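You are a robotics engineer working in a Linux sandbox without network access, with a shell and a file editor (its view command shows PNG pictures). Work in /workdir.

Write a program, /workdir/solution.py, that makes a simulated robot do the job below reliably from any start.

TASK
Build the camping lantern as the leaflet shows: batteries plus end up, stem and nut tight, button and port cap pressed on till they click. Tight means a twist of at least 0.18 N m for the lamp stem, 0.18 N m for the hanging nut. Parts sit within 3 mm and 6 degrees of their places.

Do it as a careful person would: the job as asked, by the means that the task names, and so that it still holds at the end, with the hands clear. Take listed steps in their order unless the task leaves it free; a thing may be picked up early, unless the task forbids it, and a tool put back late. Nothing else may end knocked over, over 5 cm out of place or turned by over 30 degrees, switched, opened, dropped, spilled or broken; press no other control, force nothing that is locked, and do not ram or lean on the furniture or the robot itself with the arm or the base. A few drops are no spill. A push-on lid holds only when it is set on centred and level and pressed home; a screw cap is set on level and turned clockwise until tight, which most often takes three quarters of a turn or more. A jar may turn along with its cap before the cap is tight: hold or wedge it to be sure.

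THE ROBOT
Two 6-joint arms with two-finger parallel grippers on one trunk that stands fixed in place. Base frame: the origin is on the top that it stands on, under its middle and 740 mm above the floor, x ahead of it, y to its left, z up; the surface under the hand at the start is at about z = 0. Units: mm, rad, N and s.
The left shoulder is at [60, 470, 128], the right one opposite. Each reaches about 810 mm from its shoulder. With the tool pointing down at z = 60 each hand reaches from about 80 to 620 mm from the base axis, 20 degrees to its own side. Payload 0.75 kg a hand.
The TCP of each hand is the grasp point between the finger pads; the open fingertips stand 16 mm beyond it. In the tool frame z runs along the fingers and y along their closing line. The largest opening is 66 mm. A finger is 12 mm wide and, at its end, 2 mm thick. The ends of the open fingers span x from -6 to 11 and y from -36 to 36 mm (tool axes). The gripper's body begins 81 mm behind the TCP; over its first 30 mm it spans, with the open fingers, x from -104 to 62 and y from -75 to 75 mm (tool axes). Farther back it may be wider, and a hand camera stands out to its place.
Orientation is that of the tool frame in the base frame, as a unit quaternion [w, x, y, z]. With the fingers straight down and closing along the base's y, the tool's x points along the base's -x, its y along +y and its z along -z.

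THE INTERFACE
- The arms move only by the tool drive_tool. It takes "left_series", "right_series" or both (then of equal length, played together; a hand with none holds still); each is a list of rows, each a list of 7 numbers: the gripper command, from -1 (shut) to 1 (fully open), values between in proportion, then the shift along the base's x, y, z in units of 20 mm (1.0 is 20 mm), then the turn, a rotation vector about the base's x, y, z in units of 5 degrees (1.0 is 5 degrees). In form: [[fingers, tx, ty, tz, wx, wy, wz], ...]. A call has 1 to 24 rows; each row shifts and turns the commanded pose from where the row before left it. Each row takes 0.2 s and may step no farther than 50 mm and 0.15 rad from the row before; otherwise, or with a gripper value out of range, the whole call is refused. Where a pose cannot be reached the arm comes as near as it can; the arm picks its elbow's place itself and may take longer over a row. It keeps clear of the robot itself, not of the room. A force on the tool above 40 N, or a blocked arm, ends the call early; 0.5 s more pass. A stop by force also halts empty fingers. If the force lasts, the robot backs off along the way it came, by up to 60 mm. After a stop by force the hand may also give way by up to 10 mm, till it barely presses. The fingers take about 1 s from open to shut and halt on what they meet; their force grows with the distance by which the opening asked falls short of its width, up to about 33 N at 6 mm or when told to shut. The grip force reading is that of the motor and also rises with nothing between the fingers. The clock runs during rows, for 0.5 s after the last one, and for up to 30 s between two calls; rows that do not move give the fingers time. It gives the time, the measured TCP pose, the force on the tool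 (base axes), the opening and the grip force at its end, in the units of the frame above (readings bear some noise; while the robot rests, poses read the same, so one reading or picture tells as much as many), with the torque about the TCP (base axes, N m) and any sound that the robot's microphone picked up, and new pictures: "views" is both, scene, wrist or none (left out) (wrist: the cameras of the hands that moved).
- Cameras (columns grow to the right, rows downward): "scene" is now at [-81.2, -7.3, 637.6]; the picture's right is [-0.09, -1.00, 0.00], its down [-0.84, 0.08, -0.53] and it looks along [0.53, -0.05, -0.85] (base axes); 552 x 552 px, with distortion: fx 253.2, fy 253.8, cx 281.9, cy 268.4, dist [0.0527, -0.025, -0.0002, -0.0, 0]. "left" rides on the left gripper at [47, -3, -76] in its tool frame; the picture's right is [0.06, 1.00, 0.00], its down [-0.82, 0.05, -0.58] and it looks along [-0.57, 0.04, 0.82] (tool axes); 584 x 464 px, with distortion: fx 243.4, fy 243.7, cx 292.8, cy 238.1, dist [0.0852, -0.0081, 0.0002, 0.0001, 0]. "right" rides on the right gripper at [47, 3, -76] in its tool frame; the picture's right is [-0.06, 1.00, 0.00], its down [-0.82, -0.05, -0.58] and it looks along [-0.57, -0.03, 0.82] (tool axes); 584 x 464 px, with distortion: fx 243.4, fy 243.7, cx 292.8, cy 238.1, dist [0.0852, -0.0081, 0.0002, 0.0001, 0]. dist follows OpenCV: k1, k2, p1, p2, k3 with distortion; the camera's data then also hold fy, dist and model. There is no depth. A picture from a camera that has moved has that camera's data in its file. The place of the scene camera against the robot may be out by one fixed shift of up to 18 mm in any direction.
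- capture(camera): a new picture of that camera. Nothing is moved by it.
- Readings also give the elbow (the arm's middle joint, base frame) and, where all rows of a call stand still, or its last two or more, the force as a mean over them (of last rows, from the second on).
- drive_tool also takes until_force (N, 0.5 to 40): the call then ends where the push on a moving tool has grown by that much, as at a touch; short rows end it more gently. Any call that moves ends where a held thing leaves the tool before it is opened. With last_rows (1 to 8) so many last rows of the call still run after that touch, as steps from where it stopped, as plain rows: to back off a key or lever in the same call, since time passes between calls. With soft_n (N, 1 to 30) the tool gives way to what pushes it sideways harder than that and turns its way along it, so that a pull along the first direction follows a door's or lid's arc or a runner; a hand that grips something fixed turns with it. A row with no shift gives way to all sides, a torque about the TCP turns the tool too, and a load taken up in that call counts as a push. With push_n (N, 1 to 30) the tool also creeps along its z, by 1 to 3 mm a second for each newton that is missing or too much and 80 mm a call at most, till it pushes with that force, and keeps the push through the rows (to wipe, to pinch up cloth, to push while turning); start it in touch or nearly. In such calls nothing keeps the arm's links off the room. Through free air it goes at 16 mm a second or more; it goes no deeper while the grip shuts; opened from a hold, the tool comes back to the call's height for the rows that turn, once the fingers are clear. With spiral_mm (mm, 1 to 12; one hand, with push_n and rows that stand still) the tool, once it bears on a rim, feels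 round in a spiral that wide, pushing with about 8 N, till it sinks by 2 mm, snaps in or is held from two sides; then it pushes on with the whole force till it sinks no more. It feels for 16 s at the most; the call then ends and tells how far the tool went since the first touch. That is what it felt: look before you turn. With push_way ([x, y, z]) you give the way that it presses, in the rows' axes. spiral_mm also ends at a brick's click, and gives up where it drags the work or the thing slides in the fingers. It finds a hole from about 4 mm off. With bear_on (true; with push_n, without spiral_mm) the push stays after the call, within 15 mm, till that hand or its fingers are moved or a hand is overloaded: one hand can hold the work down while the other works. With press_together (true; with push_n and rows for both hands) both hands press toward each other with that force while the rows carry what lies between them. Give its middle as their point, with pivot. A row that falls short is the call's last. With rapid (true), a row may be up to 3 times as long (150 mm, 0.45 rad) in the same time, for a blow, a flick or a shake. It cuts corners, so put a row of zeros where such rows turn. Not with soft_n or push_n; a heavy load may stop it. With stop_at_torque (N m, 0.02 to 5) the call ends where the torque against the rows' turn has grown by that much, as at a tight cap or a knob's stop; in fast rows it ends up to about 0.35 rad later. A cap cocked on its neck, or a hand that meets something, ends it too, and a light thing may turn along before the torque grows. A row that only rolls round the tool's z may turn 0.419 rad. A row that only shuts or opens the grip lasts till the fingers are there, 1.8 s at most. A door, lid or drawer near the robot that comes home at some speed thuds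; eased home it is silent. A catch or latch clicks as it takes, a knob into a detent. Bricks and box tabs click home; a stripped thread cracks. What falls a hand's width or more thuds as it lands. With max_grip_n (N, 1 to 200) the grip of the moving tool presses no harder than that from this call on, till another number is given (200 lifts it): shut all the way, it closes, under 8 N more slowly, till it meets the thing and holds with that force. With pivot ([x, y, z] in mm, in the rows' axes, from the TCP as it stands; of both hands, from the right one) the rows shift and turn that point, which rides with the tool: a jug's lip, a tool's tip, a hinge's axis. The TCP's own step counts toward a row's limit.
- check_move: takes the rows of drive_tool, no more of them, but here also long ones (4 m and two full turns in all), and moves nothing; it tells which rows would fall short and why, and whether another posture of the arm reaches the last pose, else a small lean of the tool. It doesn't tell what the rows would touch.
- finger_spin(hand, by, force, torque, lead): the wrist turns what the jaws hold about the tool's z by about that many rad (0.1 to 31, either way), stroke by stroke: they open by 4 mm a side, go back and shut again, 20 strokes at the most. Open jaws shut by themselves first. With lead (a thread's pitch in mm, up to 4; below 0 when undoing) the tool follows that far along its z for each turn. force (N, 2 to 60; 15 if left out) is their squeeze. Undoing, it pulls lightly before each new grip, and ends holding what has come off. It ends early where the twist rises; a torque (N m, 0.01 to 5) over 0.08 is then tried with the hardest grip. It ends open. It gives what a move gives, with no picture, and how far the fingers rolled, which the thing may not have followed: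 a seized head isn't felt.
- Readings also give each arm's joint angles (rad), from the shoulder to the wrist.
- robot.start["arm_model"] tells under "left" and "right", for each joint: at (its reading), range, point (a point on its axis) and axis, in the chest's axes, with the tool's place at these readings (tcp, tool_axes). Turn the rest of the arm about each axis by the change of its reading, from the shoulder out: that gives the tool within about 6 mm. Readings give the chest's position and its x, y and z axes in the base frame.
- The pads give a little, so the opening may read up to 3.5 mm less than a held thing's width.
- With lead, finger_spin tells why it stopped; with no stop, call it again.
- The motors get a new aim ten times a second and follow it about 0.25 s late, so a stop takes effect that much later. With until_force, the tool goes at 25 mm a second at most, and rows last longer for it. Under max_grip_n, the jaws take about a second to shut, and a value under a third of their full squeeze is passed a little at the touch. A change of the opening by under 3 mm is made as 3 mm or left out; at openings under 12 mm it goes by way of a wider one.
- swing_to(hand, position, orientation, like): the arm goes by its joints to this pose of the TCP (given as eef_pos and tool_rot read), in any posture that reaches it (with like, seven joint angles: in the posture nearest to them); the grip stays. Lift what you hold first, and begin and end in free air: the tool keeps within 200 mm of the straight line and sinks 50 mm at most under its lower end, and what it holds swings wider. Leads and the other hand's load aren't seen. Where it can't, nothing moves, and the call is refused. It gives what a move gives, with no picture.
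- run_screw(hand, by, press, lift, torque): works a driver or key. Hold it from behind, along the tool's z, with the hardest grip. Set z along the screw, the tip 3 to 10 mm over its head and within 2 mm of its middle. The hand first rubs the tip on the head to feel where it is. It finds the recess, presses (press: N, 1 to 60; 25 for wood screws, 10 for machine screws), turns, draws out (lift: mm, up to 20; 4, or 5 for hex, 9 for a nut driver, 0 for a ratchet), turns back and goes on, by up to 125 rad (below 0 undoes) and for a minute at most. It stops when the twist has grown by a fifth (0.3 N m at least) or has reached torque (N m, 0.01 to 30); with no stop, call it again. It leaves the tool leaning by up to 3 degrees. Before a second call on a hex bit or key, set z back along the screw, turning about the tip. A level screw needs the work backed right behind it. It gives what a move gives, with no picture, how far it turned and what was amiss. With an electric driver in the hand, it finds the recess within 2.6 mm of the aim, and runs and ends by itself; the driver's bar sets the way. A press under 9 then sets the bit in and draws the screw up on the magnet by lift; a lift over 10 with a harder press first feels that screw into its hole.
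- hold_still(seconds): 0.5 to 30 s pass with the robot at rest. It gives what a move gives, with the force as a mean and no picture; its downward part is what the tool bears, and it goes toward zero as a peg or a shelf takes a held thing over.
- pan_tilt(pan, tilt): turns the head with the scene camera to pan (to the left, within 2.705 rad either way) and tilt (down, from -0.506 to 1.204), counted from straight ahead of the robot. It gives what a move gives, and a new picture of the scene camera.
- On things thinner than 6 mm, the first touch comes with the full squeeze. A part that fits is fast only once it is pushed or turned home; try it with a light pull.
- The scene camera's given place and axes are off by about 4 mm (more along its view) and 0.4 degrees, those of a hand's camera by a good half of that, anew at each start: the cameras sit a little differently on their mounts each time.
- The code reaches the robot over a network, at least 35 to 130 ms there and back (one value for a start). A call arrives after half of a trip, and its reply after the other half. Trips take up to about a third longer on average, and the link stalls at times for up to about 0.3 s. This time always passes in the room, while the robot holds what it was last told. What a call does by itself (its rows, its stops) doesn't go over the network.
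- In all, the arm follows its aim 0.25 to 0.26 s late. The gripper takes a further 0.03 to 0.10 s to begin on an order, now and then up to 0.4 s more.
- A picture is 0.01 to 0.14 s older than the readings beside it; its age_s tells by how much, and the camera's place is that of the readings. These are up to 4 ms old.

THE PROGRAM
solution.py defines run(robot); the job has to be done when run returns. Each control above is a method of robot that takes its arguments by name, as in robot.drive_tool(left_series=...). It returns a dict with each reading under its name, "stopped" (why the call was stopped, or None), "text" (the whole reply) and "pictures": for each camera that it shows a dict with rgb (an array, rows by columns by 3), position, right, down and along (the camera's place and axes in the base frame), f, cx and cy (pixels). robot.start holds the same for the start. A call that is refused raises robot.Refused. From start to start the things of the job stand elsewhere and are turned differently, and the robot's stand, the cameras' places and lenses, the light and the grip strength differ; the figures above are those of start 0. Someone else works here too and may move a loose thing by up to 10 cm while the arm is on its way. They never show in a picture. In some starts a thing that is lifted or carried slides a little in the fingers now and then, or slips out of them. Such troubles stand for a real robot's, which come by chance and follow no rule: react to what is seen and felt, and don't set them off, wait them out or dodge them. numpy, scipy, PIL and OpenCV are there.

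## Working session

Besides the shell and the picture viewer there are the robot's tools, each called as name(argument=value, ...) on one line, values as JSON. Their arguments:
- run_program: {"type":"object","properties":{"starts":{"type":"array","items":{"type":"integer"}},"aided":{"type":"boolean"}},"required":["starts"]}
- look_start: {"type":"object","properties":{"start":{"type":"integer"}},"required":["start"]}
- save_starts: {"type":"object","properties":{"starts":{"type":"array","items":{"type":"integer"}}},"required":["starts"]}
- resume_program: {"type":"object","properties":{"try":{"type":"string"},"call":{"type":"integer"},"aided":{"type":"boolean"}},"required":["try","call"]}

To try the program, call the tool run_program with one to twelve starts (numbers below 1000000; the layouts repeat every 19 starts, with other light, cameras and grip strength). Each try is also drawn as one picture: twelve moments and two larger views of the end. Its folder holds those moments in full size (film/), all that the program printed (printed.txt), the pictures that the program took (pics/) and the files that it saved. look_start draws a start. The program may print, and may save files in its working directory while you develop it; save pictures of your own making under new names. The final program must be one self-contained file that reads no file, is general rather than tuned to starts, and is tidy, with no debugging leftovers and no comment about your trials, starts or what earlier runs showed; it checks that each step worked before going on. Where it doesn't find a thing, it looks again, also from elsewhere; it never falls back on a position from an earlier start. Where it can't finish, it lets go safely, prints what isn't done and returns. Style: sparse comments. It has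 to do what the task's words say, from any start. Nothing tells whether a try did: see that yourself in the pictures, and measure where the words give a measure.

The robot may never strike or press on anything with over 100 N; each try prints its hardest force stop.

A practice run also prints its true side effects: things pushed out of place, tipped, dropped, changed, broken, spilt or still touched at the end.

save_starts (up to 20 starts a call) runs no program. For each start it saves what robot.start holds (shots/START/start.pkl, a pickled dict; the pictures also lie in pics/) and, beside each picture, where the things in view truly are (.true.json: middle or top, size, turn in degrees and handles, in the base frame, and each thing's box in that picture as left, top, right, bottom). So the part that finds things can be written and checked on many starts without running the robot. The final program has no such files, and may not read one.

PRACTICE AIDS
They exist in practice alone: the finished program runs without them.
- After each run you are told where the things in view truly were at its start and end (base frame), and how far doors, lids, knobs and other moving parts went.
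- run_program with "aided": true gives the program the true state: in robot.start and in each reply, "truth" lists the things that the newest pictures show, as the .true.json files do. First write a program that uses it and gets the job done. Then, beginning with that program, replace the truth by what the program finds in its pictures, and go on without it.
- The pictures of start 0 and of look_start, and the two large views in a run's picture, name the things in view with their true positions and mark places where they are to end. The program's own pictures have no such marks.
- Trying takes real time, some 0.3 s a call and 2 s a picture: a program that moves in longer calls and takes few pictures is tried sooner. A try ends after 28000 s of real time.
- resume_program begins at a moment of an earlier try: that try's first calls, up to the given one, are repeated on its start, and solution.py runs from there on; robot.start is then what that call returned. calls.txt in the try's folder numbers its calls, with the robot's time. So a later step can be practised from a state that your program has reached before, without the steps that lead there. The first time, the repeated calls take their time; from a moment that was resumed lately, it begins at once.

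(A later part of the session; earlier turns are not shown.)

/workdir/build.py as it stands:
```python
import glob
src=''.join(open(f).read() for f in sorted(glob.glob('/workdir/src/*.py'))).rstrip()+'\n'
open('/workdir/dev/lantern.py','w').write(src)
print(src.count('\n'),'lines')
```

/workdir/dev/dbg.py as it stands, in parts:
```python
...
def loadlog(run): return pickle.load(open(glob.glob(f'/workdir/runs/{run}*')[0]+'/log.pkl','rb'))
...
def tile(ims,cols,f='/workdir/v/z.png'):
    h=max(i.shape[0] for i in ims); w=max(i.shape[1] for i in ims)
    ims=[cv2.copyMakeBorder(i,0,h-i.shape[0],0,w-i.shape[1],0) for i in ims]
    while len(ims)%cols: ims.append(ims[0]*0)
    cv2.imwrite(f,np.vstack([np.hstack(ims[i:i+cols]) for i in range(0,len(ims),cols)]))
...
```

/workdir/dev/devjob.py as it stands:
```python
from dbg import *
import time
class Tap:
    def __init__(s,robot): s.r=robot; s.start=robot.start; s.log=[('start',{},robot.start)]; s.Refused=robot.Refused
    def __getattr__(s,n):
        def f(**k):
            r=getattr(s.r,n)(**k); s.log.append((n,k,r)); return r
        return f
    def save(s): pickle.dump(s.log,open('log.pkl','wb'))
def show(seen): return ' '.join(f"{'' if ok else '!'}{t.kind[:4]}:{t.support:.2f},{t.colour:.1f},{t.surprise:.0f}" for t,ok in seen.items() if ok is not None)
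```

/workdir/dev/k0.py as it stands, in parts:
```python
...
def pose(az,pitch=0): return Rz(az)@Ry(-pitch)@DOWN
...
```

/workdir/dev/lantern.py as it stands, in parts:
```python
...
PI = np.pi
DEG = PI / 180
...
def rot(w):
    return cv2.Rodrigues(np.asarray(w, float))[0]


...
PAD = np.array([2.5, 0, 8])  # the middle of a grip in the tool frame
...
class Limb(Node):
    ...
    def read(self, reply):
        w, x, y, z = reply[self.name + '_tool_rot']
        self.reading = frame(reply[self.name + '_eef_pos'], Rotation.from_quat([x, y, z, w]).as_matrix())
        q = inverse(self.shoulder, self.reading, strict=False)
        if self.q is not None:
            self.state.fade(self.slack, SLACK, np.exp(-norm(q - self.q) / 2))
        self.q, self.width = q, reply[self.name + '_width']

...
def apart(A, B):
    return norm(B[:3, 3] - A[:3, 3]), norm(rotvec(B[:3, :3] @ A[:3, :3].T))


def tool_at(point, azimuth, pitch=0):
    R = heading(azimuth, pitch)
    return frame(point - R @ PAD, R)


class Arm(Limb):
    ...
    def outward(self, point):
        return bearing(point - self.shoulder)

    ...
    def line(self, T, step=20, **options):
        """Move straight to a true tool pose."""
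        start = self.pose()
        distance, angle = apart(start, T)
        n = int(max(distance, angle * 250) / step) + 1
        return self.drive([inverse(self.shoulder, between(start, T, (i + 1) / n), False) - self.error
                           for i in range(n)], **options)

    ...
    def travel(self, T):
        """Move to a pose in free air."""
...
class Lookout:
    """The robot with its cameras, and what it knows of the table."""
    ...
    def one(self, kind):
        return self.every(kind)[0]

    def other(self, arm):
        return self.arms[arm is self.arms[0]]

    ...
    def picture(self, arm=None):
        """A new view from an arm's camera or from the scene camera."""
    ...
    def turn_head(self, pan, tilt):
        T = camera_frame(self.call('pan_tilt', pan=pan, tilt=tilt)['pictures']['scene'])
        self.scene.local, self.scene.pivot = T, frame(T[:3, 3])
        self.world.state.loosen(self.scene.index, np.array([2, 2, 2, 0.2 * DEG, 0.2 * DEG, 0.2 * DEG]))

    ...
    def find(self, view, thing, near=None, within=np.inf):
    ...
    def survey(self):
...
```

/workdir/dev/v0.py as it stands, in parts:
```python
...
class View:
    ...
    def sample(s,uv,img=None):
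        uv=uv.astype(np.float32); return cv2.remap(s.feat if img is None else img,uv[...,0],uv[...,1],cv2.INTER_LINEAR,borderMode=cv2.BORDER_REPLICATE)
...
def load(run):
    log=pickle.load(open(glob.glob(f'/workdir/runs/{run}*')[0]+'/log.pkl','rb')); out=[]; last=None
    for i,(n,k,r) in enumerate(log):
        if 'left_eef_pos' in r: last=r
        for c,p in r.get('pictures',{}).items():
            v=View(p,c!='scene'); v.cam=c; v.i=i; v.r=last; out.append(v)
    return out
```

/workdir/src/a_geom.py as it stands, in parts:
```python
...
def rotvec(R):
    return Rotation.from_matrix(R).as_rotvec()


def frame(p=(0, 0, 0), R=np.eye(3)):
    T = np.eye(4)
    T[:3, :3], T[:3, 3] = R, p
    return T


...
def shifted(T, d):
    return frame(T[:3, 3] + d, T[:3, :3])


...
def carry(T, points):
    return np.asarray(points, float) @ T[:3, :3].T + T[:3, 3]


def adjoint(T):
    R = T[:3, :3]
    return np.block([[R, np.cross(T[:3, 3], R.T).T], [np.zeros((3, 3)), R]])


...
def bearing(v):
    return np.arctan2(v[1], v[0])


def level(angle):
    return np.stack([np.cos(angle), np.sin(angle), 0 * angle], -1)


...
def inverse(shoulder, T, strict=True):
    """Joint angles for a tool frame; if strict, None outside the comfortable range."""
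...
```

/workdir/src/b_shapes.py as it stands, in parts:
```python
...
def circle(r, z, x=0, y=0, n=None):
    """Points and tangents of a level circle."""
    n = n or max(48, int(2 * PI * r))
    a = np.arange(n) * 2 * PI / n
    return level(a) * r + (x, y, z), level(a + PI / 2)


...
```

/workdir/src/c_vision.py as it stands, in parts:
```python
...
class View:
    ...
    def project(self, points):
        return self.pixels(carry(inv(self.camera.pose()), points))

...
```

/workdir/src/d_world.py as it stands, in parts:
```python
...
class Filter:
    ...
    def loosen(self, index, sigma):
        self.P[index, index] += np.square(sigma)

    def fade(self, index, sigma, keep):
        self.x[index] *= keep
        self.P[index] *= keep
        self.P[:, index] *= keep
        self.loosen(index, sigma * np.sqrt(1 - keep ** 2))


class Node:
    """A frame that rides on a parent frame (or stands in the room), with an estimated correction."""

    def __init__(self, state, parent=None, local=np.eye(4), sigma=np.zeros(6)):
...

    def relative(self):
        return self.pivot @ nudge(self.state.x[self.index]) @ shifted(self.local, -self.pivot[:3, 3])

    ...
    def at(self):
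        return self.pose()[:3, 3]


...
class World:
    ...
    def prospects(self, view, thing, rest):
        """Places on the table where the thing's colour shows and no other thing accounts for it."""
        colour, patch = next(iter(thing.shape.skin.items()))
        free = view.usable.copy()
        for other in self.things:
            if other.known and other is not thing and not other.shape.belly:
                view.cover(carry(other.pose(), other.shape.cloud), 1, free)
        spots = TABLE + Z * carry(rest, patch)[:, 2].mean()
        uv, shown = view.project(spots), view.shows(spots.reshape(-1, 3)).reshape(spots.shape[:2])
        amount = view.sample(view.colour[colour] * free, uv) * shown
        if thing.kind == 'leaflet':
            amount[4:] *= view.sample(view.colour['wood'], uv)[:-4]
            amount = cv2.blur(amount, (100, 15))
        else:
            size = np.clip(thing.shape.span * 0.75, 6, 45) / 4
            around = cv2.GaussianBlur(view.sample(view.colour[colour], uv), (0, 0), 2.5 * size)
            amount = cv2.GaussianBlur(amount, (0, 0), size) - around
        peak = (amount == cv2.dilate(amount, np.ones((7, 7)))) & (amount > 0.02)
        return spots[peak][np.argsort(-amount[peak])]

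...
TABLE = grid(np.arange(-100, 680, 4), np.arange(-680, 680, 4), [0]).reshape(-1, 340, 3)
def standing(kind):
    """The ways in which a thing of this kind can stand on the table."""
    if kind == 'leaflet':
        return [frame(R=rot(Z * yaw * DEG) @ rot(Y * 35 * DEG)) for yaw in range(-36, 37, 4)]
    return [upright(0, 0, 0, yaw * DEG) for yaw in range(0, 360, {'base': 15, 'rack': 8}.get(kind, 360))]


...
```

View /workdir/v/l003.png

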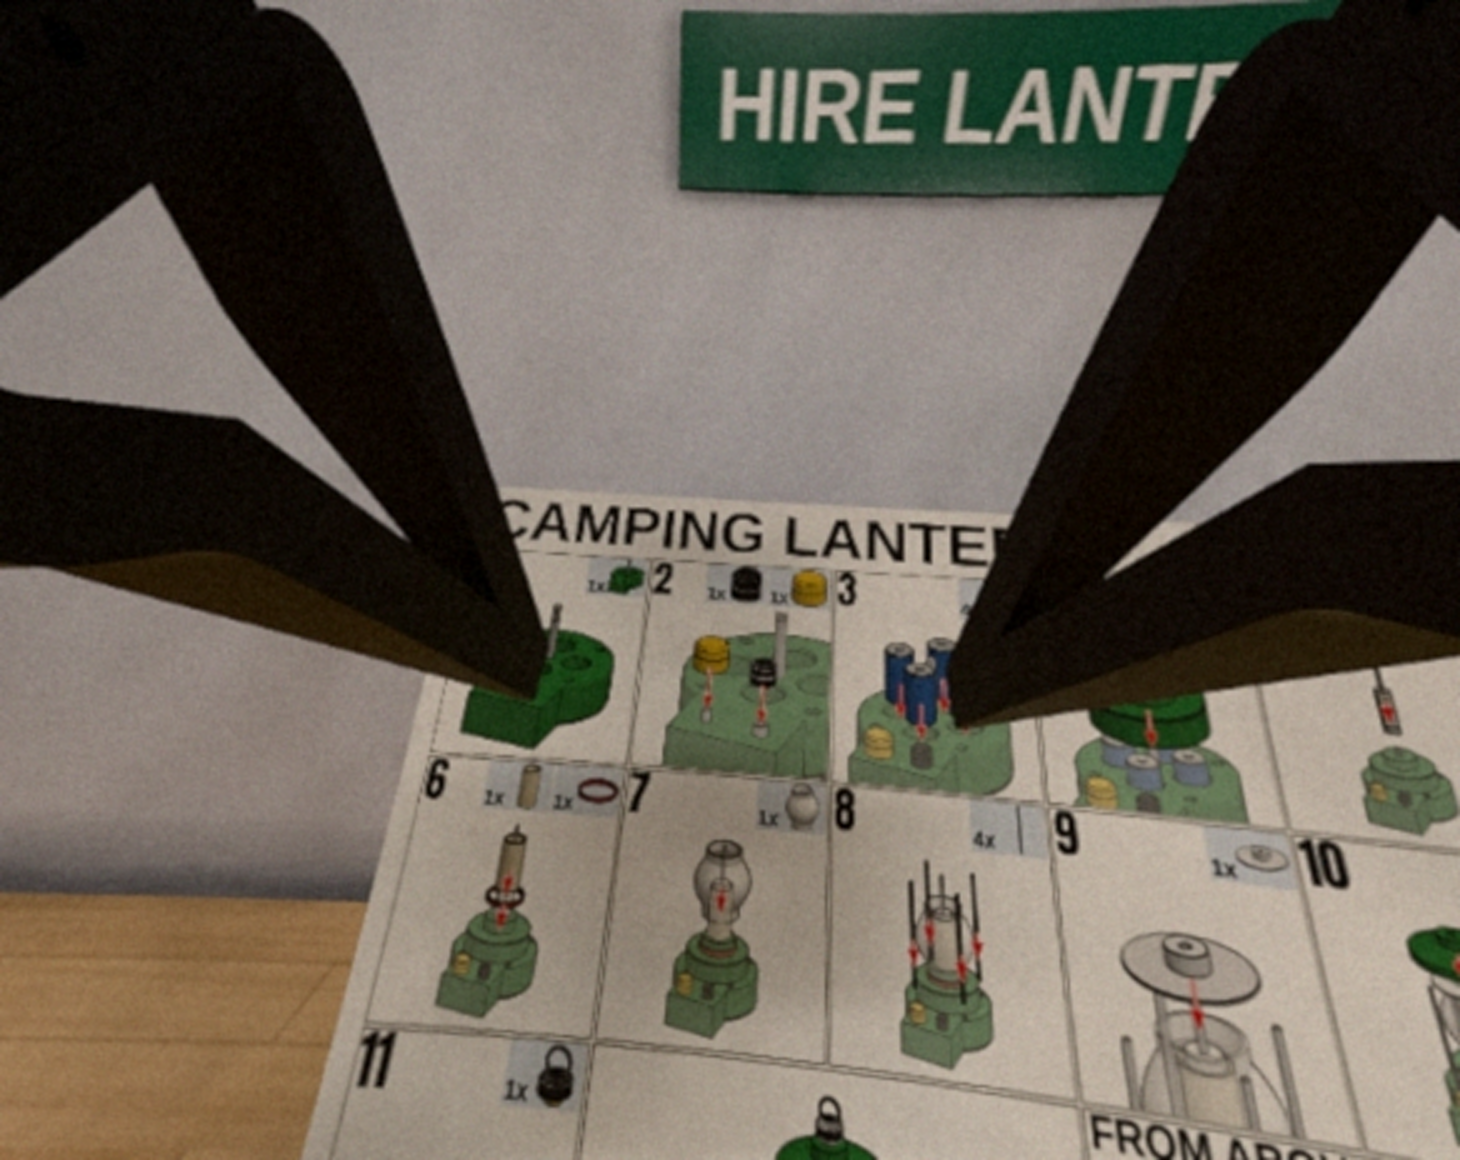

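```bash
cd /workdir; cat > solution.py <<'E'
import sys; sys.path.insert(0,'/workdir/dev')
from devjob import *
def run(robot):
    tap=Tap(robot)
    try:
        j=Lookout(tap); v=j.survey()
        a=j.arms[0]; rg=np.random.default_rng(1)
        def err(T):
            d=carry(a.pose(),PAD)-carry(T,PAD); o=a.outward(T[:3,3])
            return '(%.1f %.1f %.1f|%.1f)'%(d@level(o),d@level(o+PI/2),d[2],apart(a.pose(),T)[1]/DEG)
        for i in range(10):
            r=rg.uniform(250,500); b=rg.uniform(-1.2,-.9) if r>400 else rg.uniform(-1.4,-1)
            p=a.shoulder*(1,1,0)+level(b)*r+Z*190
            T=tool_at(p,b+rg.uniform(-1,1),rg.choice([0,0,.25]))
            a.travel(T); s=f'r{r:.0f} '+err(T)
            T=shifted(T,-Z*30); a.line(T); s+=' down '+err(T)
            for k in range(3): a.line(T); s+=err(T)
            s+=' steps '
            for k in range(4): T=shifted(T,-Z*3); a.line(T); s+=err(T)
            print(s)
    finally: tap.save()
E
python build.py
```

```text
962 lines
```

run_program(starts=[1])

```text
start 1: the program ran to its end; ended at 135 s after 97 calls; force stops 0; side effects: none; picture: runs/008_start1/film.png
truly, at the start (base frame, mm): lantern base middle [188.0, -11.0, 50.0], turned -43.0 degrees; large battery middle [328.0, -215.0, 25.0], turned -156.0 degrees; guard rod middle [320.0, 348.0, 88.0], turned -80.0 degrees; large battery middle [122.0, 197.0, 25.0], turned 13.0 degrees; guard rod middle [362.0, 356.0, 88.0], turned -80.0 degrees; large battery middle [290.0, 272.0, 25.0], turned -177.0 degrees; guard rod middle [405.0, 364.0, 88.0], turned -80.0 degrees; large battery middle [348.0, 287.0, 25.0], turned -30.0 degrees; guard rod middle [447.0, 372.0, 88.0], turned -80.0 degrees; battery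 cover middle [393.0, 185.0, 23.0], turned -19.0 degrees; diffuser tube middle [106.0, 257.0, 37.0], turned 58.0 degrees; globe seal middle [443.0, -160.0, 4.0], turned 2.0 degrees; lantern globe middle [572.0, -185.0, 50.0], turned -9.0 degrees; reflector disc middle [372.0, -8.0, 12.0], turned -151.0 degrees; lantern hood middle [597.0, -352.0, 20.0], turned 158.0 degrees; lamp stem middle [502.0, 382.0, 76.0], turned -80.0 degrees
truly, at the end (base frame, mm): lantern base middle [188.0, -11.0, 50.0], turned -43.0 degrees; large battery middle [328.0, -215.0, 25.0], turned -156.0 degrees; guard rod middle [320.0, 348.0, 88.0], turned -80.0 degrees; large battery middle [122.0, 197.0, 25.0], turned 13.0 degrees; guard rod middle [362.0, 356.0, 88.0], turned -80.0 degrees; large battery middle [290.0, 272.0, 25.0], turned -177.0 degrees; guard rod middle [405.0, 364.0, 88.0], turned -80.0 degrees; large battery middle [348.0, 287.0, 25.0], turned -30.0 degrees; guard rod middle [447.0, 372.0, 88.0], turned -80.0 degrees; battery cover middle [393.0, 185.0, 23.0], turned -19.0 degrees; diffuser tube middle [106.0, 257.0, 37.0], turned 58.0 degrees; globe seal middle [443.0, -160.0, 4.0], turned 2.0 degrees; lantern globe middle [572.0, -185.0, 50.0], turned -9.0 degrees; reflector disc middle [372.0, -8.0, 12.0], turned -151.0 degrees; lantern hood middle [597.0, -352.0, 20.0], turned 158.0 degrees; lamp stem middle [502.0, 382.0, 76.0], turned -80.0 degrees
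r378 (-2.3 0.1 -6.7|1.3) down (-2.7 -1.8 -6.7|1.4)(-1.4 1.3 -5.2|0.9)(-0.0 -1.1 0.1|0.5)(-0.6 -0.2 0.0|0.3) steps (-1.1 -0.3 -1.8|0.1)(0.5 0.7 -1.9|0.2)(-0.5 0.7 -0.2|0.1)(0.3 -0.9 -1.5|0.2)
r328 (0.2 -0.0 2.3|1.7) down (-1.5 -0.4 -1.7|0.8)(-0.6 -0.7 0.2|0.5)(-0.4 -0.2 -0.2|0.3)(1.1 -0.4 -1.7|0.4) steps (-0.2 -0.4 1.6|0.4)(-0.1 2.0 -0.6|0.4)(-0.0 -0.9 -0.9|0.1)(0.2 0.1 -0.5|0.2)
r352 (0.2 0.1 -2.9|2.0) down (2.4 1.1 2.6|0.4)(0.8 0.1 -0.5|0.1)(0.4 0.1 -0.9|0.2)(-0.4 -0.1 -2.2|0.4) steps (-1.2 0.2 -4.3|0.5)(0.5 -0.8 -0.3|0.4)(-1.3 1.8 -3.9|0.6)(-1.0 -1.0 -1.3|0.4)
r385 (-0.5 0.5 -5.7|1.8) down (-0.7 -1.7 -4.7|0.9)(1.6 0.1 -1.7|0.5)(1.3 -0.3 2.7|0.5)(0.1 -0.0 -2.5|0.3) steps (-0.3 0.0 -0.9|0.6)(-0.1 -0.6 -2.2|0.2)(0.0 0.4 -1.9|0.3)(-0.4 0.2 -0.4|0.3)
r326 (0.1 -0.3 0.9|1.4) down (1.7 1.1 4.0|0.4)(-0.3 0.2 0.8|0.5)(-0.1 -0.0 -0.9|0.2)(-0.5 -0.1 1.6|0.3) steps (-0.3 1.9 0.8|0.2)(0.2 0.3 0.1|0.3)(0.3 0.3 -1.7|0.0)(-0.1 -0.1 -1.6|0.0)
r301 (0.0 -0.4 1.0|1.4) down (0.9 -0.4 0.1|0.5)(-0.4 0.3 -0.8|0.3)(0.6 -0.1 0.8|0.5)(0.3 -0.1 -1.6|0.3) steps (0.0 -0.1 0.8|0.3)(0.3 -1.1 -2.9|0.3)(0.2 -0.9 -0.7|0.1)(-0.1 1.0 -1.9|0.5)
r320 (-0.5 0.8 1.8|0.7) down (-0.9 -1.2 -2.2|0.5)(-0.4 -0.0 0.0|0.1)(-0.6 0.0 -1.9|0.6)(0.4 0.7 0.4|0.2) steps (-0.2 -0.6 -1.2|0.3)(-0.1 -0.4 1.2|0.3)(-0.4 -0.3 -2.5|0.3)(-0.3 -0.5 -2.6|0.1)
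r431 (0.9 0.1 -6.1|1.9) down (2.6 1.0 0.1|0.5)(0.7 0.0 -4.3|0.6)(-1.1 0.4 0.3|0.3)(-0.7 -0.2 -0.2|0.4) steps (-0.8 -0.4 -0.1|0.4)(-0.4 0.6 -1.1|0.3)(-0.1 -0.6 -1.1|0.5)(0.1 -0.3 -1.8|0.2)
r290 (-1.7 0.6 4.4|0.8) down (-0.7 0.3 0.9|0.6)(-1.1 0.0 -1.5|0.3)(0.5 0.2 2.6|0.7)(0.8 0.0 -0.9|0.4) steps (0.8 0.0 1.8|0.8)(0.3 -0.3 -1.7|0.3)(-0.1 -0.6 0.5|0.3)(-0.4 -0.8 -1.5|0.2)
r406 (-0.5 0.2 -5.3|0.4) down (0.8 -0.1 -1.2|0.3)(0.9 0.9 -1.7|0.6)(0.5 -2.6 -0.8|0.3)(1.0 -1.0 1.0|0.4) steps (0.6 0.4 -1.0|0.3)(-0.2 0.3 -1.1|0.4)(0.4 0.4 0.8|0.5)(0.4 -0.2 -1.6|0.4)
```

```bash
cd /workdir/dev; cat > lag.py <<'E'
from dbg import *
def lagdata(run,name='left'):
    log=loadlog(run); sh=np.array([60,470 if name=='left' else -470,128.])
    def rd(r):
        w,x,y,z=r[name+'_tool_rot']; return frame(r[name+'_eef_pos'],Rotation.from_quat([x,y,z,w]).as_matrix())
    C=rd(log[0][2]); out=[]
    for n,k,r in log[1:]:
        if n=='drive_tool' and name+'_series' in k:
            for row in k[name+'_series']:
                C=frame(C[:3,3]+20*np.array(row[1:4]),rot(np.array(row[4:])*5*DEG)@C[:3,:3])
            out.append((inverse(sh,C,False),inverse(sh,rd(r),False),r['stopped'],r[name+'_ft_force']))
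    return out
if __name__=='__main__':
    o=lagdata('008')
    for i in range(3,39):
        c,q,s,f=o[i]; print(i,'dcmd',(c-o[i-1][0])/DEG,'dq',(q-o[i-1][1])/DEG,'lag',(c-q)/DEG,s or '')
E
python lag.py | sed 's/  */ /g'
```

```text
3 dcmd [-0.44 1.08 4.59 0.37 -5.62 0.85] dq [-0.49 1.16 4.42 0.02 -5.32 0.73] lag [-0.6 0.11 0.87 1.11 -1.63 -0.47] 
4 dcmd [ 0.49 -1.53 -0.86 0.37 -0.29 -0.52] dq [ 0.26 -0.07 -0.22 0.38 -0.15 -0.12] lag [-0.37 -1.35 0.23 1.1 -1.78 -0.88] 
5 dcmd [-0.51 -0.56 -0.25 -0.49 -0.14 -0.21] dq [-0.2 -0.62 -0.16 -0.39 -0.22 -0.37] lag [-0.67 -1.29 0.14 1. -1.7 -0.72] 
6 dcmd [ 0.01 1.49 -0.08 0.46 0.51 0.53] dq [-0.02 0.02 -0.06 0.32 0.2 0.44] lag [-0.65 0.18 0.11 1.14 -1.39 -0.62] 
7 dcmd [-0. 0.17 1.29 -0.5 -1.04 -0.42] dq [-0.03 0.03 0.92 -0.03 -1.09 -0.24] lag [-0.62 0.32 0.48 0.68 -1.35 -0.8 ] 
8 dcmd [ 0.5 0.27 -0.45 -0.06 -0.58 0.62] dq [ 0.22 0.52 -0. -0.22 -0.34 0.54] lag [-0.35 0.07 0.03 0.84 -1.59 -0.71] 
9 dcmd [-0.51 -1.35 1.24 0.47 -0.55 -0.41] dq [-0.07 -0.27 0.58 0.1 -0.57 -0.1 ] lag [-0.79 -1.02 0.7 1.21 -1.58 -1.02] 
10 dcmd [-0.1 1.64 0.42 -0.54 -0.55 0.53] dq [-0.2 0.32 0.49 -0.16 -0.83 0.02] lag [-0.69 0.3 0.62 0.84 -1.3 -0.51] 
11 dcmd [-23.58 -11.28 2.43 22.71 9.76 -96.64] dq [-24.14 -10.43 2.38 23.17 8.94 -96.66] lag [-0.13 -0.55 0.67 0.37 -0.47 -0.49] 
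12 dcmd [ 0.87 1.87 5.89 -0.91 -7.53 -0.95] dq [ 0.34 0.42 6.2 -0.22 -7.31 -1.55] lag [ 0.4 0.91 0.37 -0.33 -0.69 0.12] 
13 dcmd [ 0.53 -1.51 -0.88 -0.74 -0.22 1.2 ] dq [ 0.67 -0.29 -0.13 -1.18 -0.28 1.29] lag [ 0.27 -0.32 -0.38 0.11 -0.62 0.03] 
14 dcmd [-0.5 1.5 -0.13 0.51 0.51 -0.51] dq [-0.06 0.16 -0.07 0.26 0.09 -0.26] lag [-0.17 1.03 -0.44 0.36 -0.2 -0.22] 
15 dcmd [-0.07 0.04 -0.04 0.19 -0.5 0.5 ] dq [-0.03 0.28 0.03 0.08 -0.42 0.61] lag [-0.2 0.78 -0.51 0.47 -0.28 -0.33] 
16 dcmd [-0.03 -1.36 1.28 0.17 -0.59 -0.63] dq [-0.09 -0.45 0.44 0.13 -0.26 -0.3 ] lag [-0.14 -0.12 0.33 0.51 -0.61 -0.65] 
17 dcmd [ 0.49 1.65 0.43 0.09 -0.57 -0.39] dq [ 0.27 0.53 0.48 0.32 -0.58 -0.57] lag [ 0.08 1. 0.28 0.27 -0.6 -0.48] 
18 dcmd [-0.5 0.15 0.44 -0.45 -0.58 0.38] dq [-0.4 0.12 0.53 -0.12 -0.75 -0.11] lag [-0.02 1.04 0.19 -0.05 -0.43 0.02] 
19 dcmd [ 0.5 0.16 0.43 -0.01 -0.58 0.04] dq [ 0.18 0.32 0.16 0.01 -0.25 0.11] lag [ 0.3 0.88 0.46 -0.07 -0.76 -0.05] 
20 dcmd [ 15.92 4.98 -14.3 -24.35 12.54 111.46] dq [ 16.52 6. -14.06 -25.07 13.22 111.8 ] lag [-0.3 -0.14 0.22 0.65 -1.44 -0.39] 
21 dcmd [-0.71 -0.43 5.59 0.77 -7.03 1.05] dq [-0.41 -0. 4.76 0.5 -6.68 1.08] lag [-0.6 -0.57 1.04 0.92 -1.79 -0.42] 
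22 dcmd [-0.31 -0.2 0.68 0.3 -0.3 -0.51] dq [-0.29 0.01 0.54 0.27 -0.28 -0.38] lag [-0.61 -0.78 1.18 0.95 -1.82 -0.56] 
23 dcmd [-0.02 -0.22 0.15 0.02 -0.03 -0.13] dq [-0.06 0.03 0.02 0.13 0.04 -0.09] lag [-0.57 -1.02 1.31 0.84 -1.89 -0.59] 
24 dcmd [ 0.5 -0.24 0.13 -0.5 -0.07 -0.03] dq [ 0.03 -0.2 0.5 -0.13 -0.45 -0.36] lag [-0.11 -1.06 0.94 0.47 -1.51 -0.26] 
25 dcmd [ 0.02 1.61 0.42 -0.07 -0.56 0.65] dq [ 0.08 0.42 0.5 -0.07 -0.37 0.66] lag [-0.17 0.13 0.86 0.47 -1.7 -0.27] 
26 dcmd [-0.51 -1.37 0.02 -0.03 -0.57 -0.38] dq [-0.08 -0.14 0.04 -0.27 -0.51 -0.27] lag [-0.6 -1.1 0.85 0.71 -1.75 -0.38] 
27 dcmd [ 0.51 1.61 0.84 0.42 -0.56 0.65] dq [ 0.22 0.43 0.7 0.4 -0.46 0.74] lag [-0.31 0.07 0.98 0.73 -1.85 -0.47] 
28 dcmd [-0.51 -1.35 0.43 -0.54 -0.56 -0.37] dq [-0.3 -0.15 0.32 -0.35 -0.48 -0.53] lag [-0.52 -1.13 1.1 0.55 -1.93 -0.32] 
29 dcmd [ -16.55 4.46 -12.55 23.56 6.55 -105.39] dq [ -16.82 2.85 -10.74 23.67 4.49 -105.38] lag [-0.25 0.48 -0.72 0.43 0.13 -0.34] 
30 dcmd [ 0.5 1.02 5.52 -0.51 -6.4 -1.03] dq [ 0.01 0.51 5.06 -0.24 -6.29 -1.39] lag [ 0.23 0.99 -0.26 0.16 0.02 0.03] 
31 dcmd [ 0.39 -1.52 -0.88 -0.29 -0.14 0.93] dq [ 0.35 0.07 -0.64 -0.17 0.2 0.98] lag [ 0.27 -0.6 -0.5 0.04 -0.32 -0.02] 
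32 dcmd [ 0.05 -0.66 0.9 -0.13 -0.33 -0.51] dq [ 0.01 -0.75 0.12 -0.1 -0.21 -0.41] lag [ 0.31 -0.51 0.28 0.01 -0.44 -0.12] 
33 dcmd [ 0.04 1.5 0.38 -0.03 -0.12 0.5 ] dq [ 0.05 0.35 0.52 -0.04 -0.31 0.08] lag [ 0.3 0.64 0.13 0.02 -0.25 0.29] 
34 dcmd [-0.5 -1.37 0.45 0.54 -0.57 0.18] dq [ 0.08 -0.11 0.41 -0.15 -0.47 0.91] lag [-0.28 -0.62 0.17 0.71 -0.35 -0.43] 
35 dcmd [-0.1 1.61 0.43 0.25 -0.54 -0.84] dq [-0.34 0.21 0.65 0.6 -0.82 -1.26] lag [-0.03 0.78 -0.06 0.36 -0.07 -0.01] 
36 dcmd [ 0.5 0.14 0.42 -0.45 -0.56 0.39] dq [ 0.19 0.24 0.22 -0.06 -0.34 0.26] lag [ 0.28 0.67 0.14 -0.03 -0.29 0.12] 
37 dcmd [ 0.06 -1.35 0.42 -0.19 -0.56 -0.54] dq [ 0.16 -0.19 0.53 -0.32 -0.67 -0.17] lag [ 0.17 -0.49 0.04 0.1 -0.18 -0.25] 
38 dcmd [ 7.2 -4.78 -4.79 -10.11 20.29 83.43] dq [ 7.51 -4.04 -4.92 -10.61 21.16 83.31] lag [-0.14 -1.23 0.17 0.6 -1.05 -0.13] 
```

```bash
cd /workdir; cat runs/005_start2/printed.txt | cut -c1-150 | head -70
```

```text
1 left [300 400 260] err [ 2.6 -0.6  3.8] [-0.6  0.   0.1] None [8.7, -2.9, 4.7] 2.6
2 right [300 -75 150] err [ 0.4 -1.4  3.6] [ 0.3  0.7 -0.3] None [0.5, 0.9, 4.8] 4.7
3 right [295 -75 140] err [-0.2  0.2 -0.3] [0.2 0.2 0.4] None [1.9, 2.9, 3.0] 5.4
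(array([294.79973164, -74.80044969, 139.70171519]), array([[-5.67312185e-01, -8.23494805e-01, -3.63197943e-03],
       [-8.23502809e-01,  5.67306182e-01,  2.61142323e-03],
       [-9.00490767e-05,  4.47243748e-03, -9.99989995e-01]])) [294.8 -74.8 139.7] [[-5.67312185e-01 -8.23494805e-01 -3.63197943e-03]
 [-8.23502809e-01  5.67306182e-01  2.61142323e-03]
 [-9.00490767e-05  4.47243748e-03 -9.99989995e-01]]
```

```bash
cd /workdir; head -8 runs/008_start1/calls.txt; sed -n 28,36p runs/008_start1/calls.txt; cat > solution.py <<'E'
import sys; sys.path.insert(0,'/workdir/dev')
from devjob import *
def run(robot):
    sh=np.array([60,470,128.]); rec=[]; C=np.zeros(3)
    o=bearing(np.array(robot.start['left_eef_pos'])-sh); A=np.array([level(o),level(o+PI/2),Z])
    def note(tag,r):
        w,x,y,z=r['left_tool_rot']; rec.append((tag,C.copy(),A@r['left_eef_pos'],Rotation.from_quat([x,y,z,w]).as_matrix(),A@r['left_ft_force'],r['t']))
    def go(tag,d,n=1,**k):
        nonlocal C; C=C+np.array(d)*n
        note(tag,robot.drive_tool(left_series=[[1,*(np.array(d)@A/20).tolist(),0,0,0]]*n,**k))
    go('m',(0,0,-20))
    for i in range(6): note('hold',robot.hold_still(seconds=1))
    for i in range(8): go('zero',(0,0,0))
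    for ax in (1,0,2):
        for s in (1,-1):
            for i in range(20): go('s',np.eye(3)[ax]*s*(.4 if ax<2 else 1))
    for ax in (1,0):
        for s in (1,-1):
            for i in range(8): go('slow',np.eye(3)[ax]*s*.1,10)
    pickle.dump(rec,open('rec.pkl','wb'))
E
```

```text
1 1.0 s drive_tool
2 6.2 s drive_tool
3 7.2 s drive_tool
4 12.6 s drive_tool
5 13.6 s drive_tool
6 14.7 s pan_tilt
7 14.7 s capture
8 23.0 s drive_tool
28 49.9 s drive_tool
29 50.9 s drive_tool
30 51.8 s drive_tool
31 52.8 s drive_tool
32 53.7 s drive_tool
33 54.7 s drive_tool
34 55.6 s drive_tool
35 60.2 s drive_tool
36 61.3 s drive_tool
```

resume_program(try="008_start1", call=36)

```text
start 1: the program ran to its end; ended at 250 s after 167 calls; force stops 0; side effects: none; picture: runs/009_start1/film.png
truly, at the start (base frame, mm): lantern base middle [188.0, -11.0, 50.0], turned -43.0 degrees; large battery middle [328.0, -215.0, 25.0], turned -156.0 degrees; guard rod middle [320.0, 348.0, 88.0], turned -80.0 degrees; large battery middle [122.0, 197.0, 25.0], turned 13.0 degrees; guard rod middle [362.0, 356.0, 88.0], turned -80.0 degrees; large battery middle [290.0, 272.0, 25.0], turned -177.0 degrees; guard rod middle [405.0, 364.0, 88.0], turned -80.0 degrees; large battery middle [348.0, 287.0, 25.0], turned -30.0 degrees; guard rod middle [447.0, 372.0, 88.0], turned -80.0 degrees; battery cover middle [393.0, 185.0, 23.0], turned -19.0 degrees; diffuser tube middle [106.0, 257.0, 37.0], turned 58.0 degrees; globe seal middle [443.0, -160.0, 4.0], turned 2.0 degrees; lantern globe middle [572.0, -185.0, 50.0], turned -9.0 degrees; reflector disc middle [372.0, -8.0, 12.0], turned -151.0 degrees; lantern hood middle [597.0, -352.0, 20.0], turned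 158.0 degrees; lamp stem middle [502.0, 382.0, 76.0], turned -80.0 degrees
truly, at the end (base frame, mm): lantern base middle [188.0, -11.0, 50.0], turned -43.0 degrees; large battery middle [328.0, -215.0, 25.0], turned -156.0 degrees; guard rod middle [320.0, 348.0, 88.0], turned -80.0 degrees; large battery middle [122.0, 197.0, 25.0], turned 13.0 degrees; guard rod middle [362.0, 356.0, 88.0], turned -80.0 degrees; large battery middle [290.0, 272.0, 25.0], turned -177.0 degrees; guard rod middle [405.0, 364.0, 88.0], turned -80.0 degrees; large battery middle [348.0, 287.0, 25.0], turned -30.0 degrees; guard rod middle [447.0, 372.0, 88.0], turned -80.0 degrees; battery cover middle [393.0, 185.0, 23.0], turned -19.0 degrees; diffuser tube middle [106.0, 257.0, 37.0], turned 58.0 degrees; globe seal middle [443.0, -160.0, 4.0], turned 2.0 degrees; lantern globe middle [572.0, -185.0, 50.0], turned -9.0 degrees; reflector disc middle [372.0, -8.0, 12.0], turned -151.0 degrees; lantern hood middle [597.0, -352.0, 20.0], turned 158.0 degrees; lamp stem middle [502.0, 382.0, 76.0], turned -80.0 degrees
```

```bash
cd /workdir/dev; python -c "import matplotlib" ; cat > /tmp/p.py <<'E'
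import sys; sys.path.insert(0,'/workdir/dev')
from dbg import *
rec=pickle.load(open('/workdir/runs/009_start1/rec.pkl','rb'))
C=np.array([r[1] for r in rec]); C-=C[0]; P=np.array([r[2] for r in rec]); P-=P[0]
W=np.array([rotvec(r[3]@rec[0][3].T) for r in rec])/DEG; F=np.array([r[4] for r in rec])
plot([[C[:,i],P[:,i]] for i in range(3)]+[list(W.T),list(F.T)])
E
cat >> dbg.py <<'E'
def plot(panels,f='/workdir/v/z.png',w=1200,h=190):
    out=[]; cols=[(200,0,0),(0,0,220),(0,150,0),(0,0,0),(200,0,200),(0,160,200)]
    for ys in panels:
        im=np.full((h,w,3),255,np.uint8); lo=min(np.min(y) for y in ys); hi=max(np.max(y) for y in ys)+1e-6; n=max(len(y) for y in ys)
        st=10**np.floor(np.log10((hi-lo)/1.5)); 
        for g in np.arange(np.ceil(lo/st),hi/st)*st:
            v=int(h-8-(g-lo)/(hi-lo)*(h-16)); cv2.line(im,(40,v),(w,v),(225,225,225)); cv2.putText(im,'%g'%round(g,3),(0,v+3),0,.35,(0,0,0))
        for y,c in zip(ys,cols):
            p=np.c_[45+np.arange(len(y))*(w-50)/n,h-8-(np.array(y)-lo)/(hi-lo)*(h-16)].astype(np.int32); cv2.polylines(im,[p],False,c,1,cv2.LINE_AA)
            for q in p: cv2.circle(im,tuple(map(int,q)),2,c,-1)
        im[-1]=0; out.append(im)
    cv2.imwrite(f,np.vstack(out))
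E
python /tmp/p.py
```

```text
Traceback (most recent call last):
  File "<string>", line 1, in <module>
    import matplotlib
ModuleNotFoundError: No module named 'matplotlib'
```

View /workdir/v/z.png

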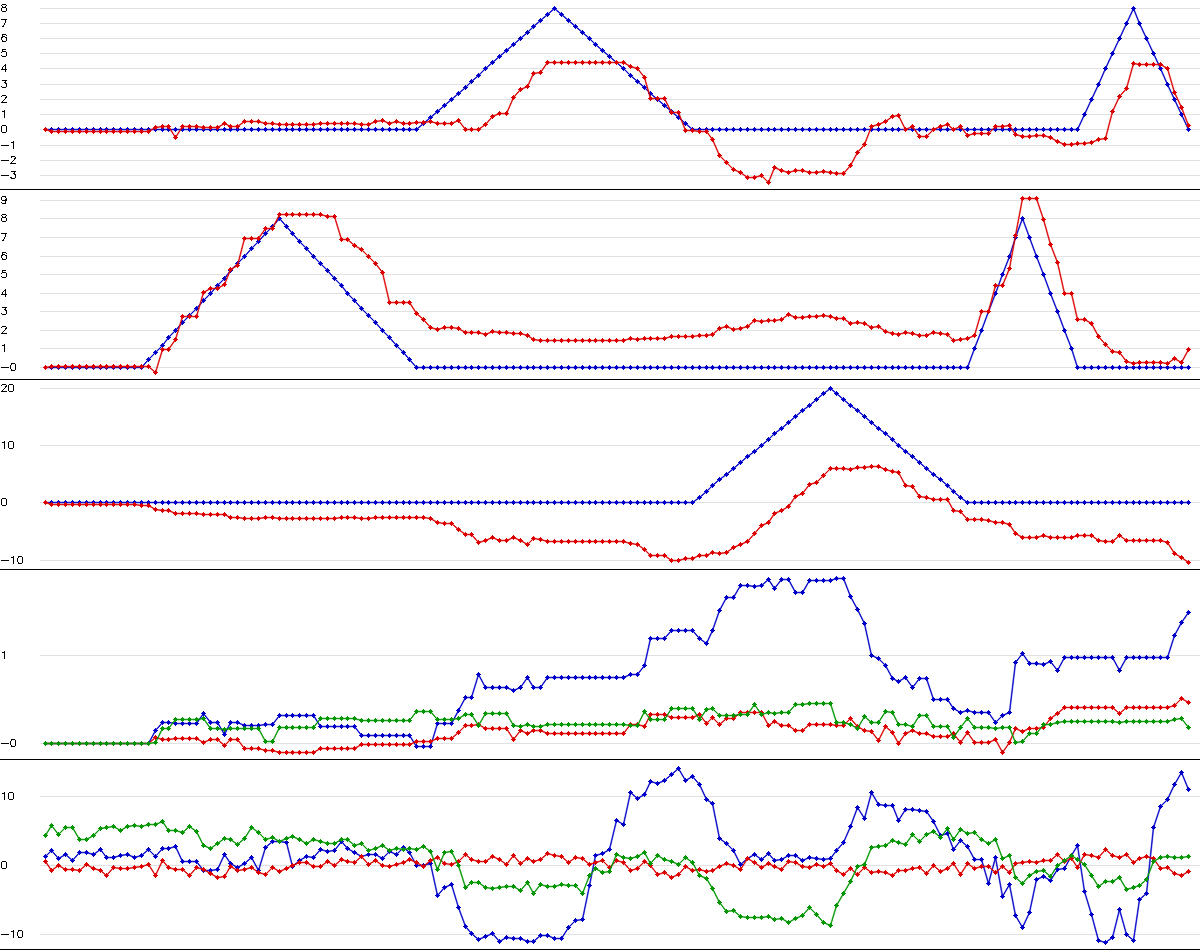

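```bash
cd /workdir; python - <<'E'
import re
def sub(f,a,b):
    s=open(f).read(); assert s.count(a)==1,(f,a,s.count(a)); open(f,'w').write(s.replace(a,b))
sub('src/d_world.py','''        self.loosen(index, sigma * np.sqrt(1 - keep ** 2))
''','''        self.loosen(index, sigma * np.sqrt(1 - keep ** 2))

    def observe(self, H, miss, sigma):
        gain = self.P @ H / (H @ self.P @ H + sigma ** 2)
        self.x, self.P = self.x + gain * miss, self.P - np.outer(gain, H @ self.P)
''')
sub('src/d_world.py','''    def relative(self):
''','''    def pass_to(self, parent, sigma, pivot=None):
        """Ride on another parent from now on, keeping what is known of the pose."""
        above, G = (parent.pose(), self.gain() - parent.gain()) if parent else (np.eye(4), self.gain())
        self.parent, self.local = parent, inv(above) @ self.pose()
        self.pivot = frame(self.local[:3, 3] if pivot is None else pivot)
        J = np.eye(len(self.state.x))
        J[self.index] = inv(adjoint(above @ self.pivot)) @ G
        self.state.x[self.index], self.state.P = 0, J @ self.state.P @ J.T
        self.state.loosen(self.index, sigma)

    def pin(self, point, other, axis, value, sigma):
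        """Learn how far along an axis of the other frame (or of the room) a point of this one lies."""
        T, G = (other.pose(), self.gain() - other.gain()) if other else (np.eye(4), self.gain())
        p, a = carry(self.pose(), point), T[:3, :3] @ axis
        self.state.observe(np.r_[a, np.cross(p, a)] @ G, value - a @ (p - T[:3, 3]), sigma)

    def relative(self):
''')
E
cat > dev/ed.py <<'E'
def sub(f,a,b):
    f='/workdir/src/'+f if '/' not in f else f
    s=open(f).read(); assert s.count(a)==1,(f,a,s.count(a)); open(f,'w').write(s.replace(a,b))
def cut(f,a,b,new):
    """replace from the start of a up to (not including) b"""
    f='/workdir/src/'+f if '/' not in f else f
    s=open(f).read(); assert s.count(a)==1,(f,a,s.count(a)); i=s.index(a); j=s.index(b,i+1) if b else len(s); open(f,'w').write(s[:i]+new+s[j:])
E
cat > dev/surv.py <<'E'
from dbg import *
class Replay:
    def __init__(s,log): s.log=log; s.start=log[0][2]; s.i=0
    def __getattr__(s,n):
        def f(**k):
            s.i+=1; assert s.log[s.i][0]==n,(n,s.log[s.i][0]); return s.log[s.i][2]
        return f
def setup(run):
    log=loadlog(run); r=Replay(log); j=Lookout(r)
    r.i=[n for n,_,_ in log].index('pan_tilt')-1
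    j.turn_head(0,1.08); return j,j.picture()
E
cd dev; python ../build.py; cat > /tmp/lf.py <<'E'
import sys; sys.path.insert(0,'/workdir/dev')
from surv import *
ims=[]
for s in range(10):
    j,v=setup(f'007_start{s}')
    sp=TABLE[110:]; uv=v.project(sp)
    im=v.sample(v.rgb,uv)[::-1,::-1,::-1].astype(np.uint8); m=np.dstack([v.sample(v.colour[c],uv) for c in ('grey','white','wood')])[::-1,::-1]
    ims+=[im,(m*255).astype(np.uint8)]
tile(ims,4)
E
python /tmp/lf.py
```

```text
982 lines
```

View /workdir/v/z.png

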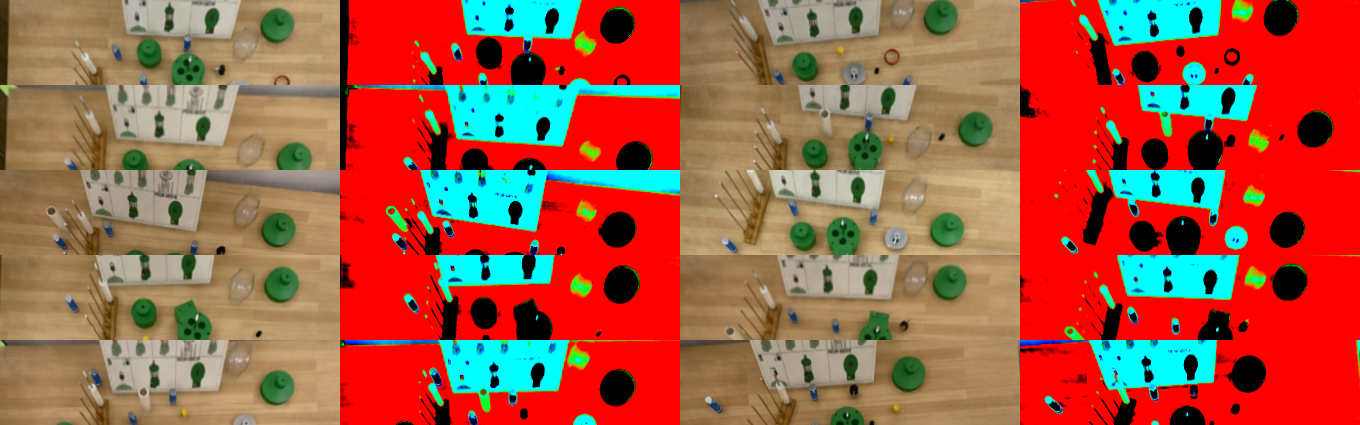

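```bash
cd /workdir/dev; python - <<'E'
from ed import *
sub('d_world.py','''            amount[4:] *= view.sample(view.colour['wood'], uv)[:-4]
            amount = cv2.blur(amount, (100, 15))
''','''            wood = view.sample(view.colour['wood'], uv)
            amount = cv2.blur(amount * np.roll(wood, 4, 0), (106, 15))
            for side in (-70, 70):
                amount *= np.roll(cv2.blur(wood, (20, 10)), (-6, side), (0, 1))
''')
sub('d_world.py','for yaw in range(-36, 37, 4)]','for yaw in range(-24, 25, 2)]')
E
python ../build.py; cat > /tmp/lf.py <<'E'
import sys; sys.path.insert(0,'/workdir/dev')
from surv import *
for s in range(10):
    j,v=setup(f'007_start{s}'); t=j.one('leaflet')
    print(s,j.world.prospects(v,t,standing('leaflet')[0])[:3,:2].tolist(),end=' ')
    of=j.world.fit
    def fit(v,t,within):
        r=of(v,t,within); print('[%.2f %.2f %.2f %.0f]'%(t.score,t.support,t.colour,t.surprise),t.at[:2].round(),end=' '); return r
    j.world.fit=fit
    print(j.find(v,t))
E
python /tmp/lf.py
```

```text
984 lines
0 [[544.0, -36.0], [-84.0, 96.0], [-80.0, -488.0]] [0.88 0.92 0.98 0] [536. -38.] True
1 [[504.0, 156.0], [528.0, 80.0], [652.0, 664.0]] [0.86 0.94 0.91 0] [515.  93.] True
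2 [[656.0, -496.0], [676.0, 332.0], [676.0, 484.0]] [0.83 0.93 0.89 1] [438.  -1.] True
3 [[556.0, -24.0], [180.0, -220.0], [180.0, -216.0]] [0.88 0.92 0.98 0] [552. -20.] True
4 [[468.0, 120.0], [588.0, -464.0], [572.0, -592.0]] [0.89 0.95 0.94 0] [462. 102.] True
5 [[548.0, 124.0], [652.0, -628.0], [652.0, -540.0]] [0.80 0.93 0.85 0] [548.  92.] True
6 [[544.0, 76.0], [208.0, -376.0], [208.0, -368.0]] [0.85 0.94 0.93 0] [551.  49.] True
7 [[500.0, 8.0], [524.0, 68.0], [652.0, -652.0]] [0.91 0.94 0.99 0] [512.  43.] True
8 [[676.0, 528.0], [676.0, 676.0], [452.0, 68.0]] [0.83 0.86 0.96 0] [464.  15.] True
9 [[480.0, 148.0], [676.0, 676.0], [508.0, 144.0]] [0.87 0.92 0.97 1] [485. 113.] True
```

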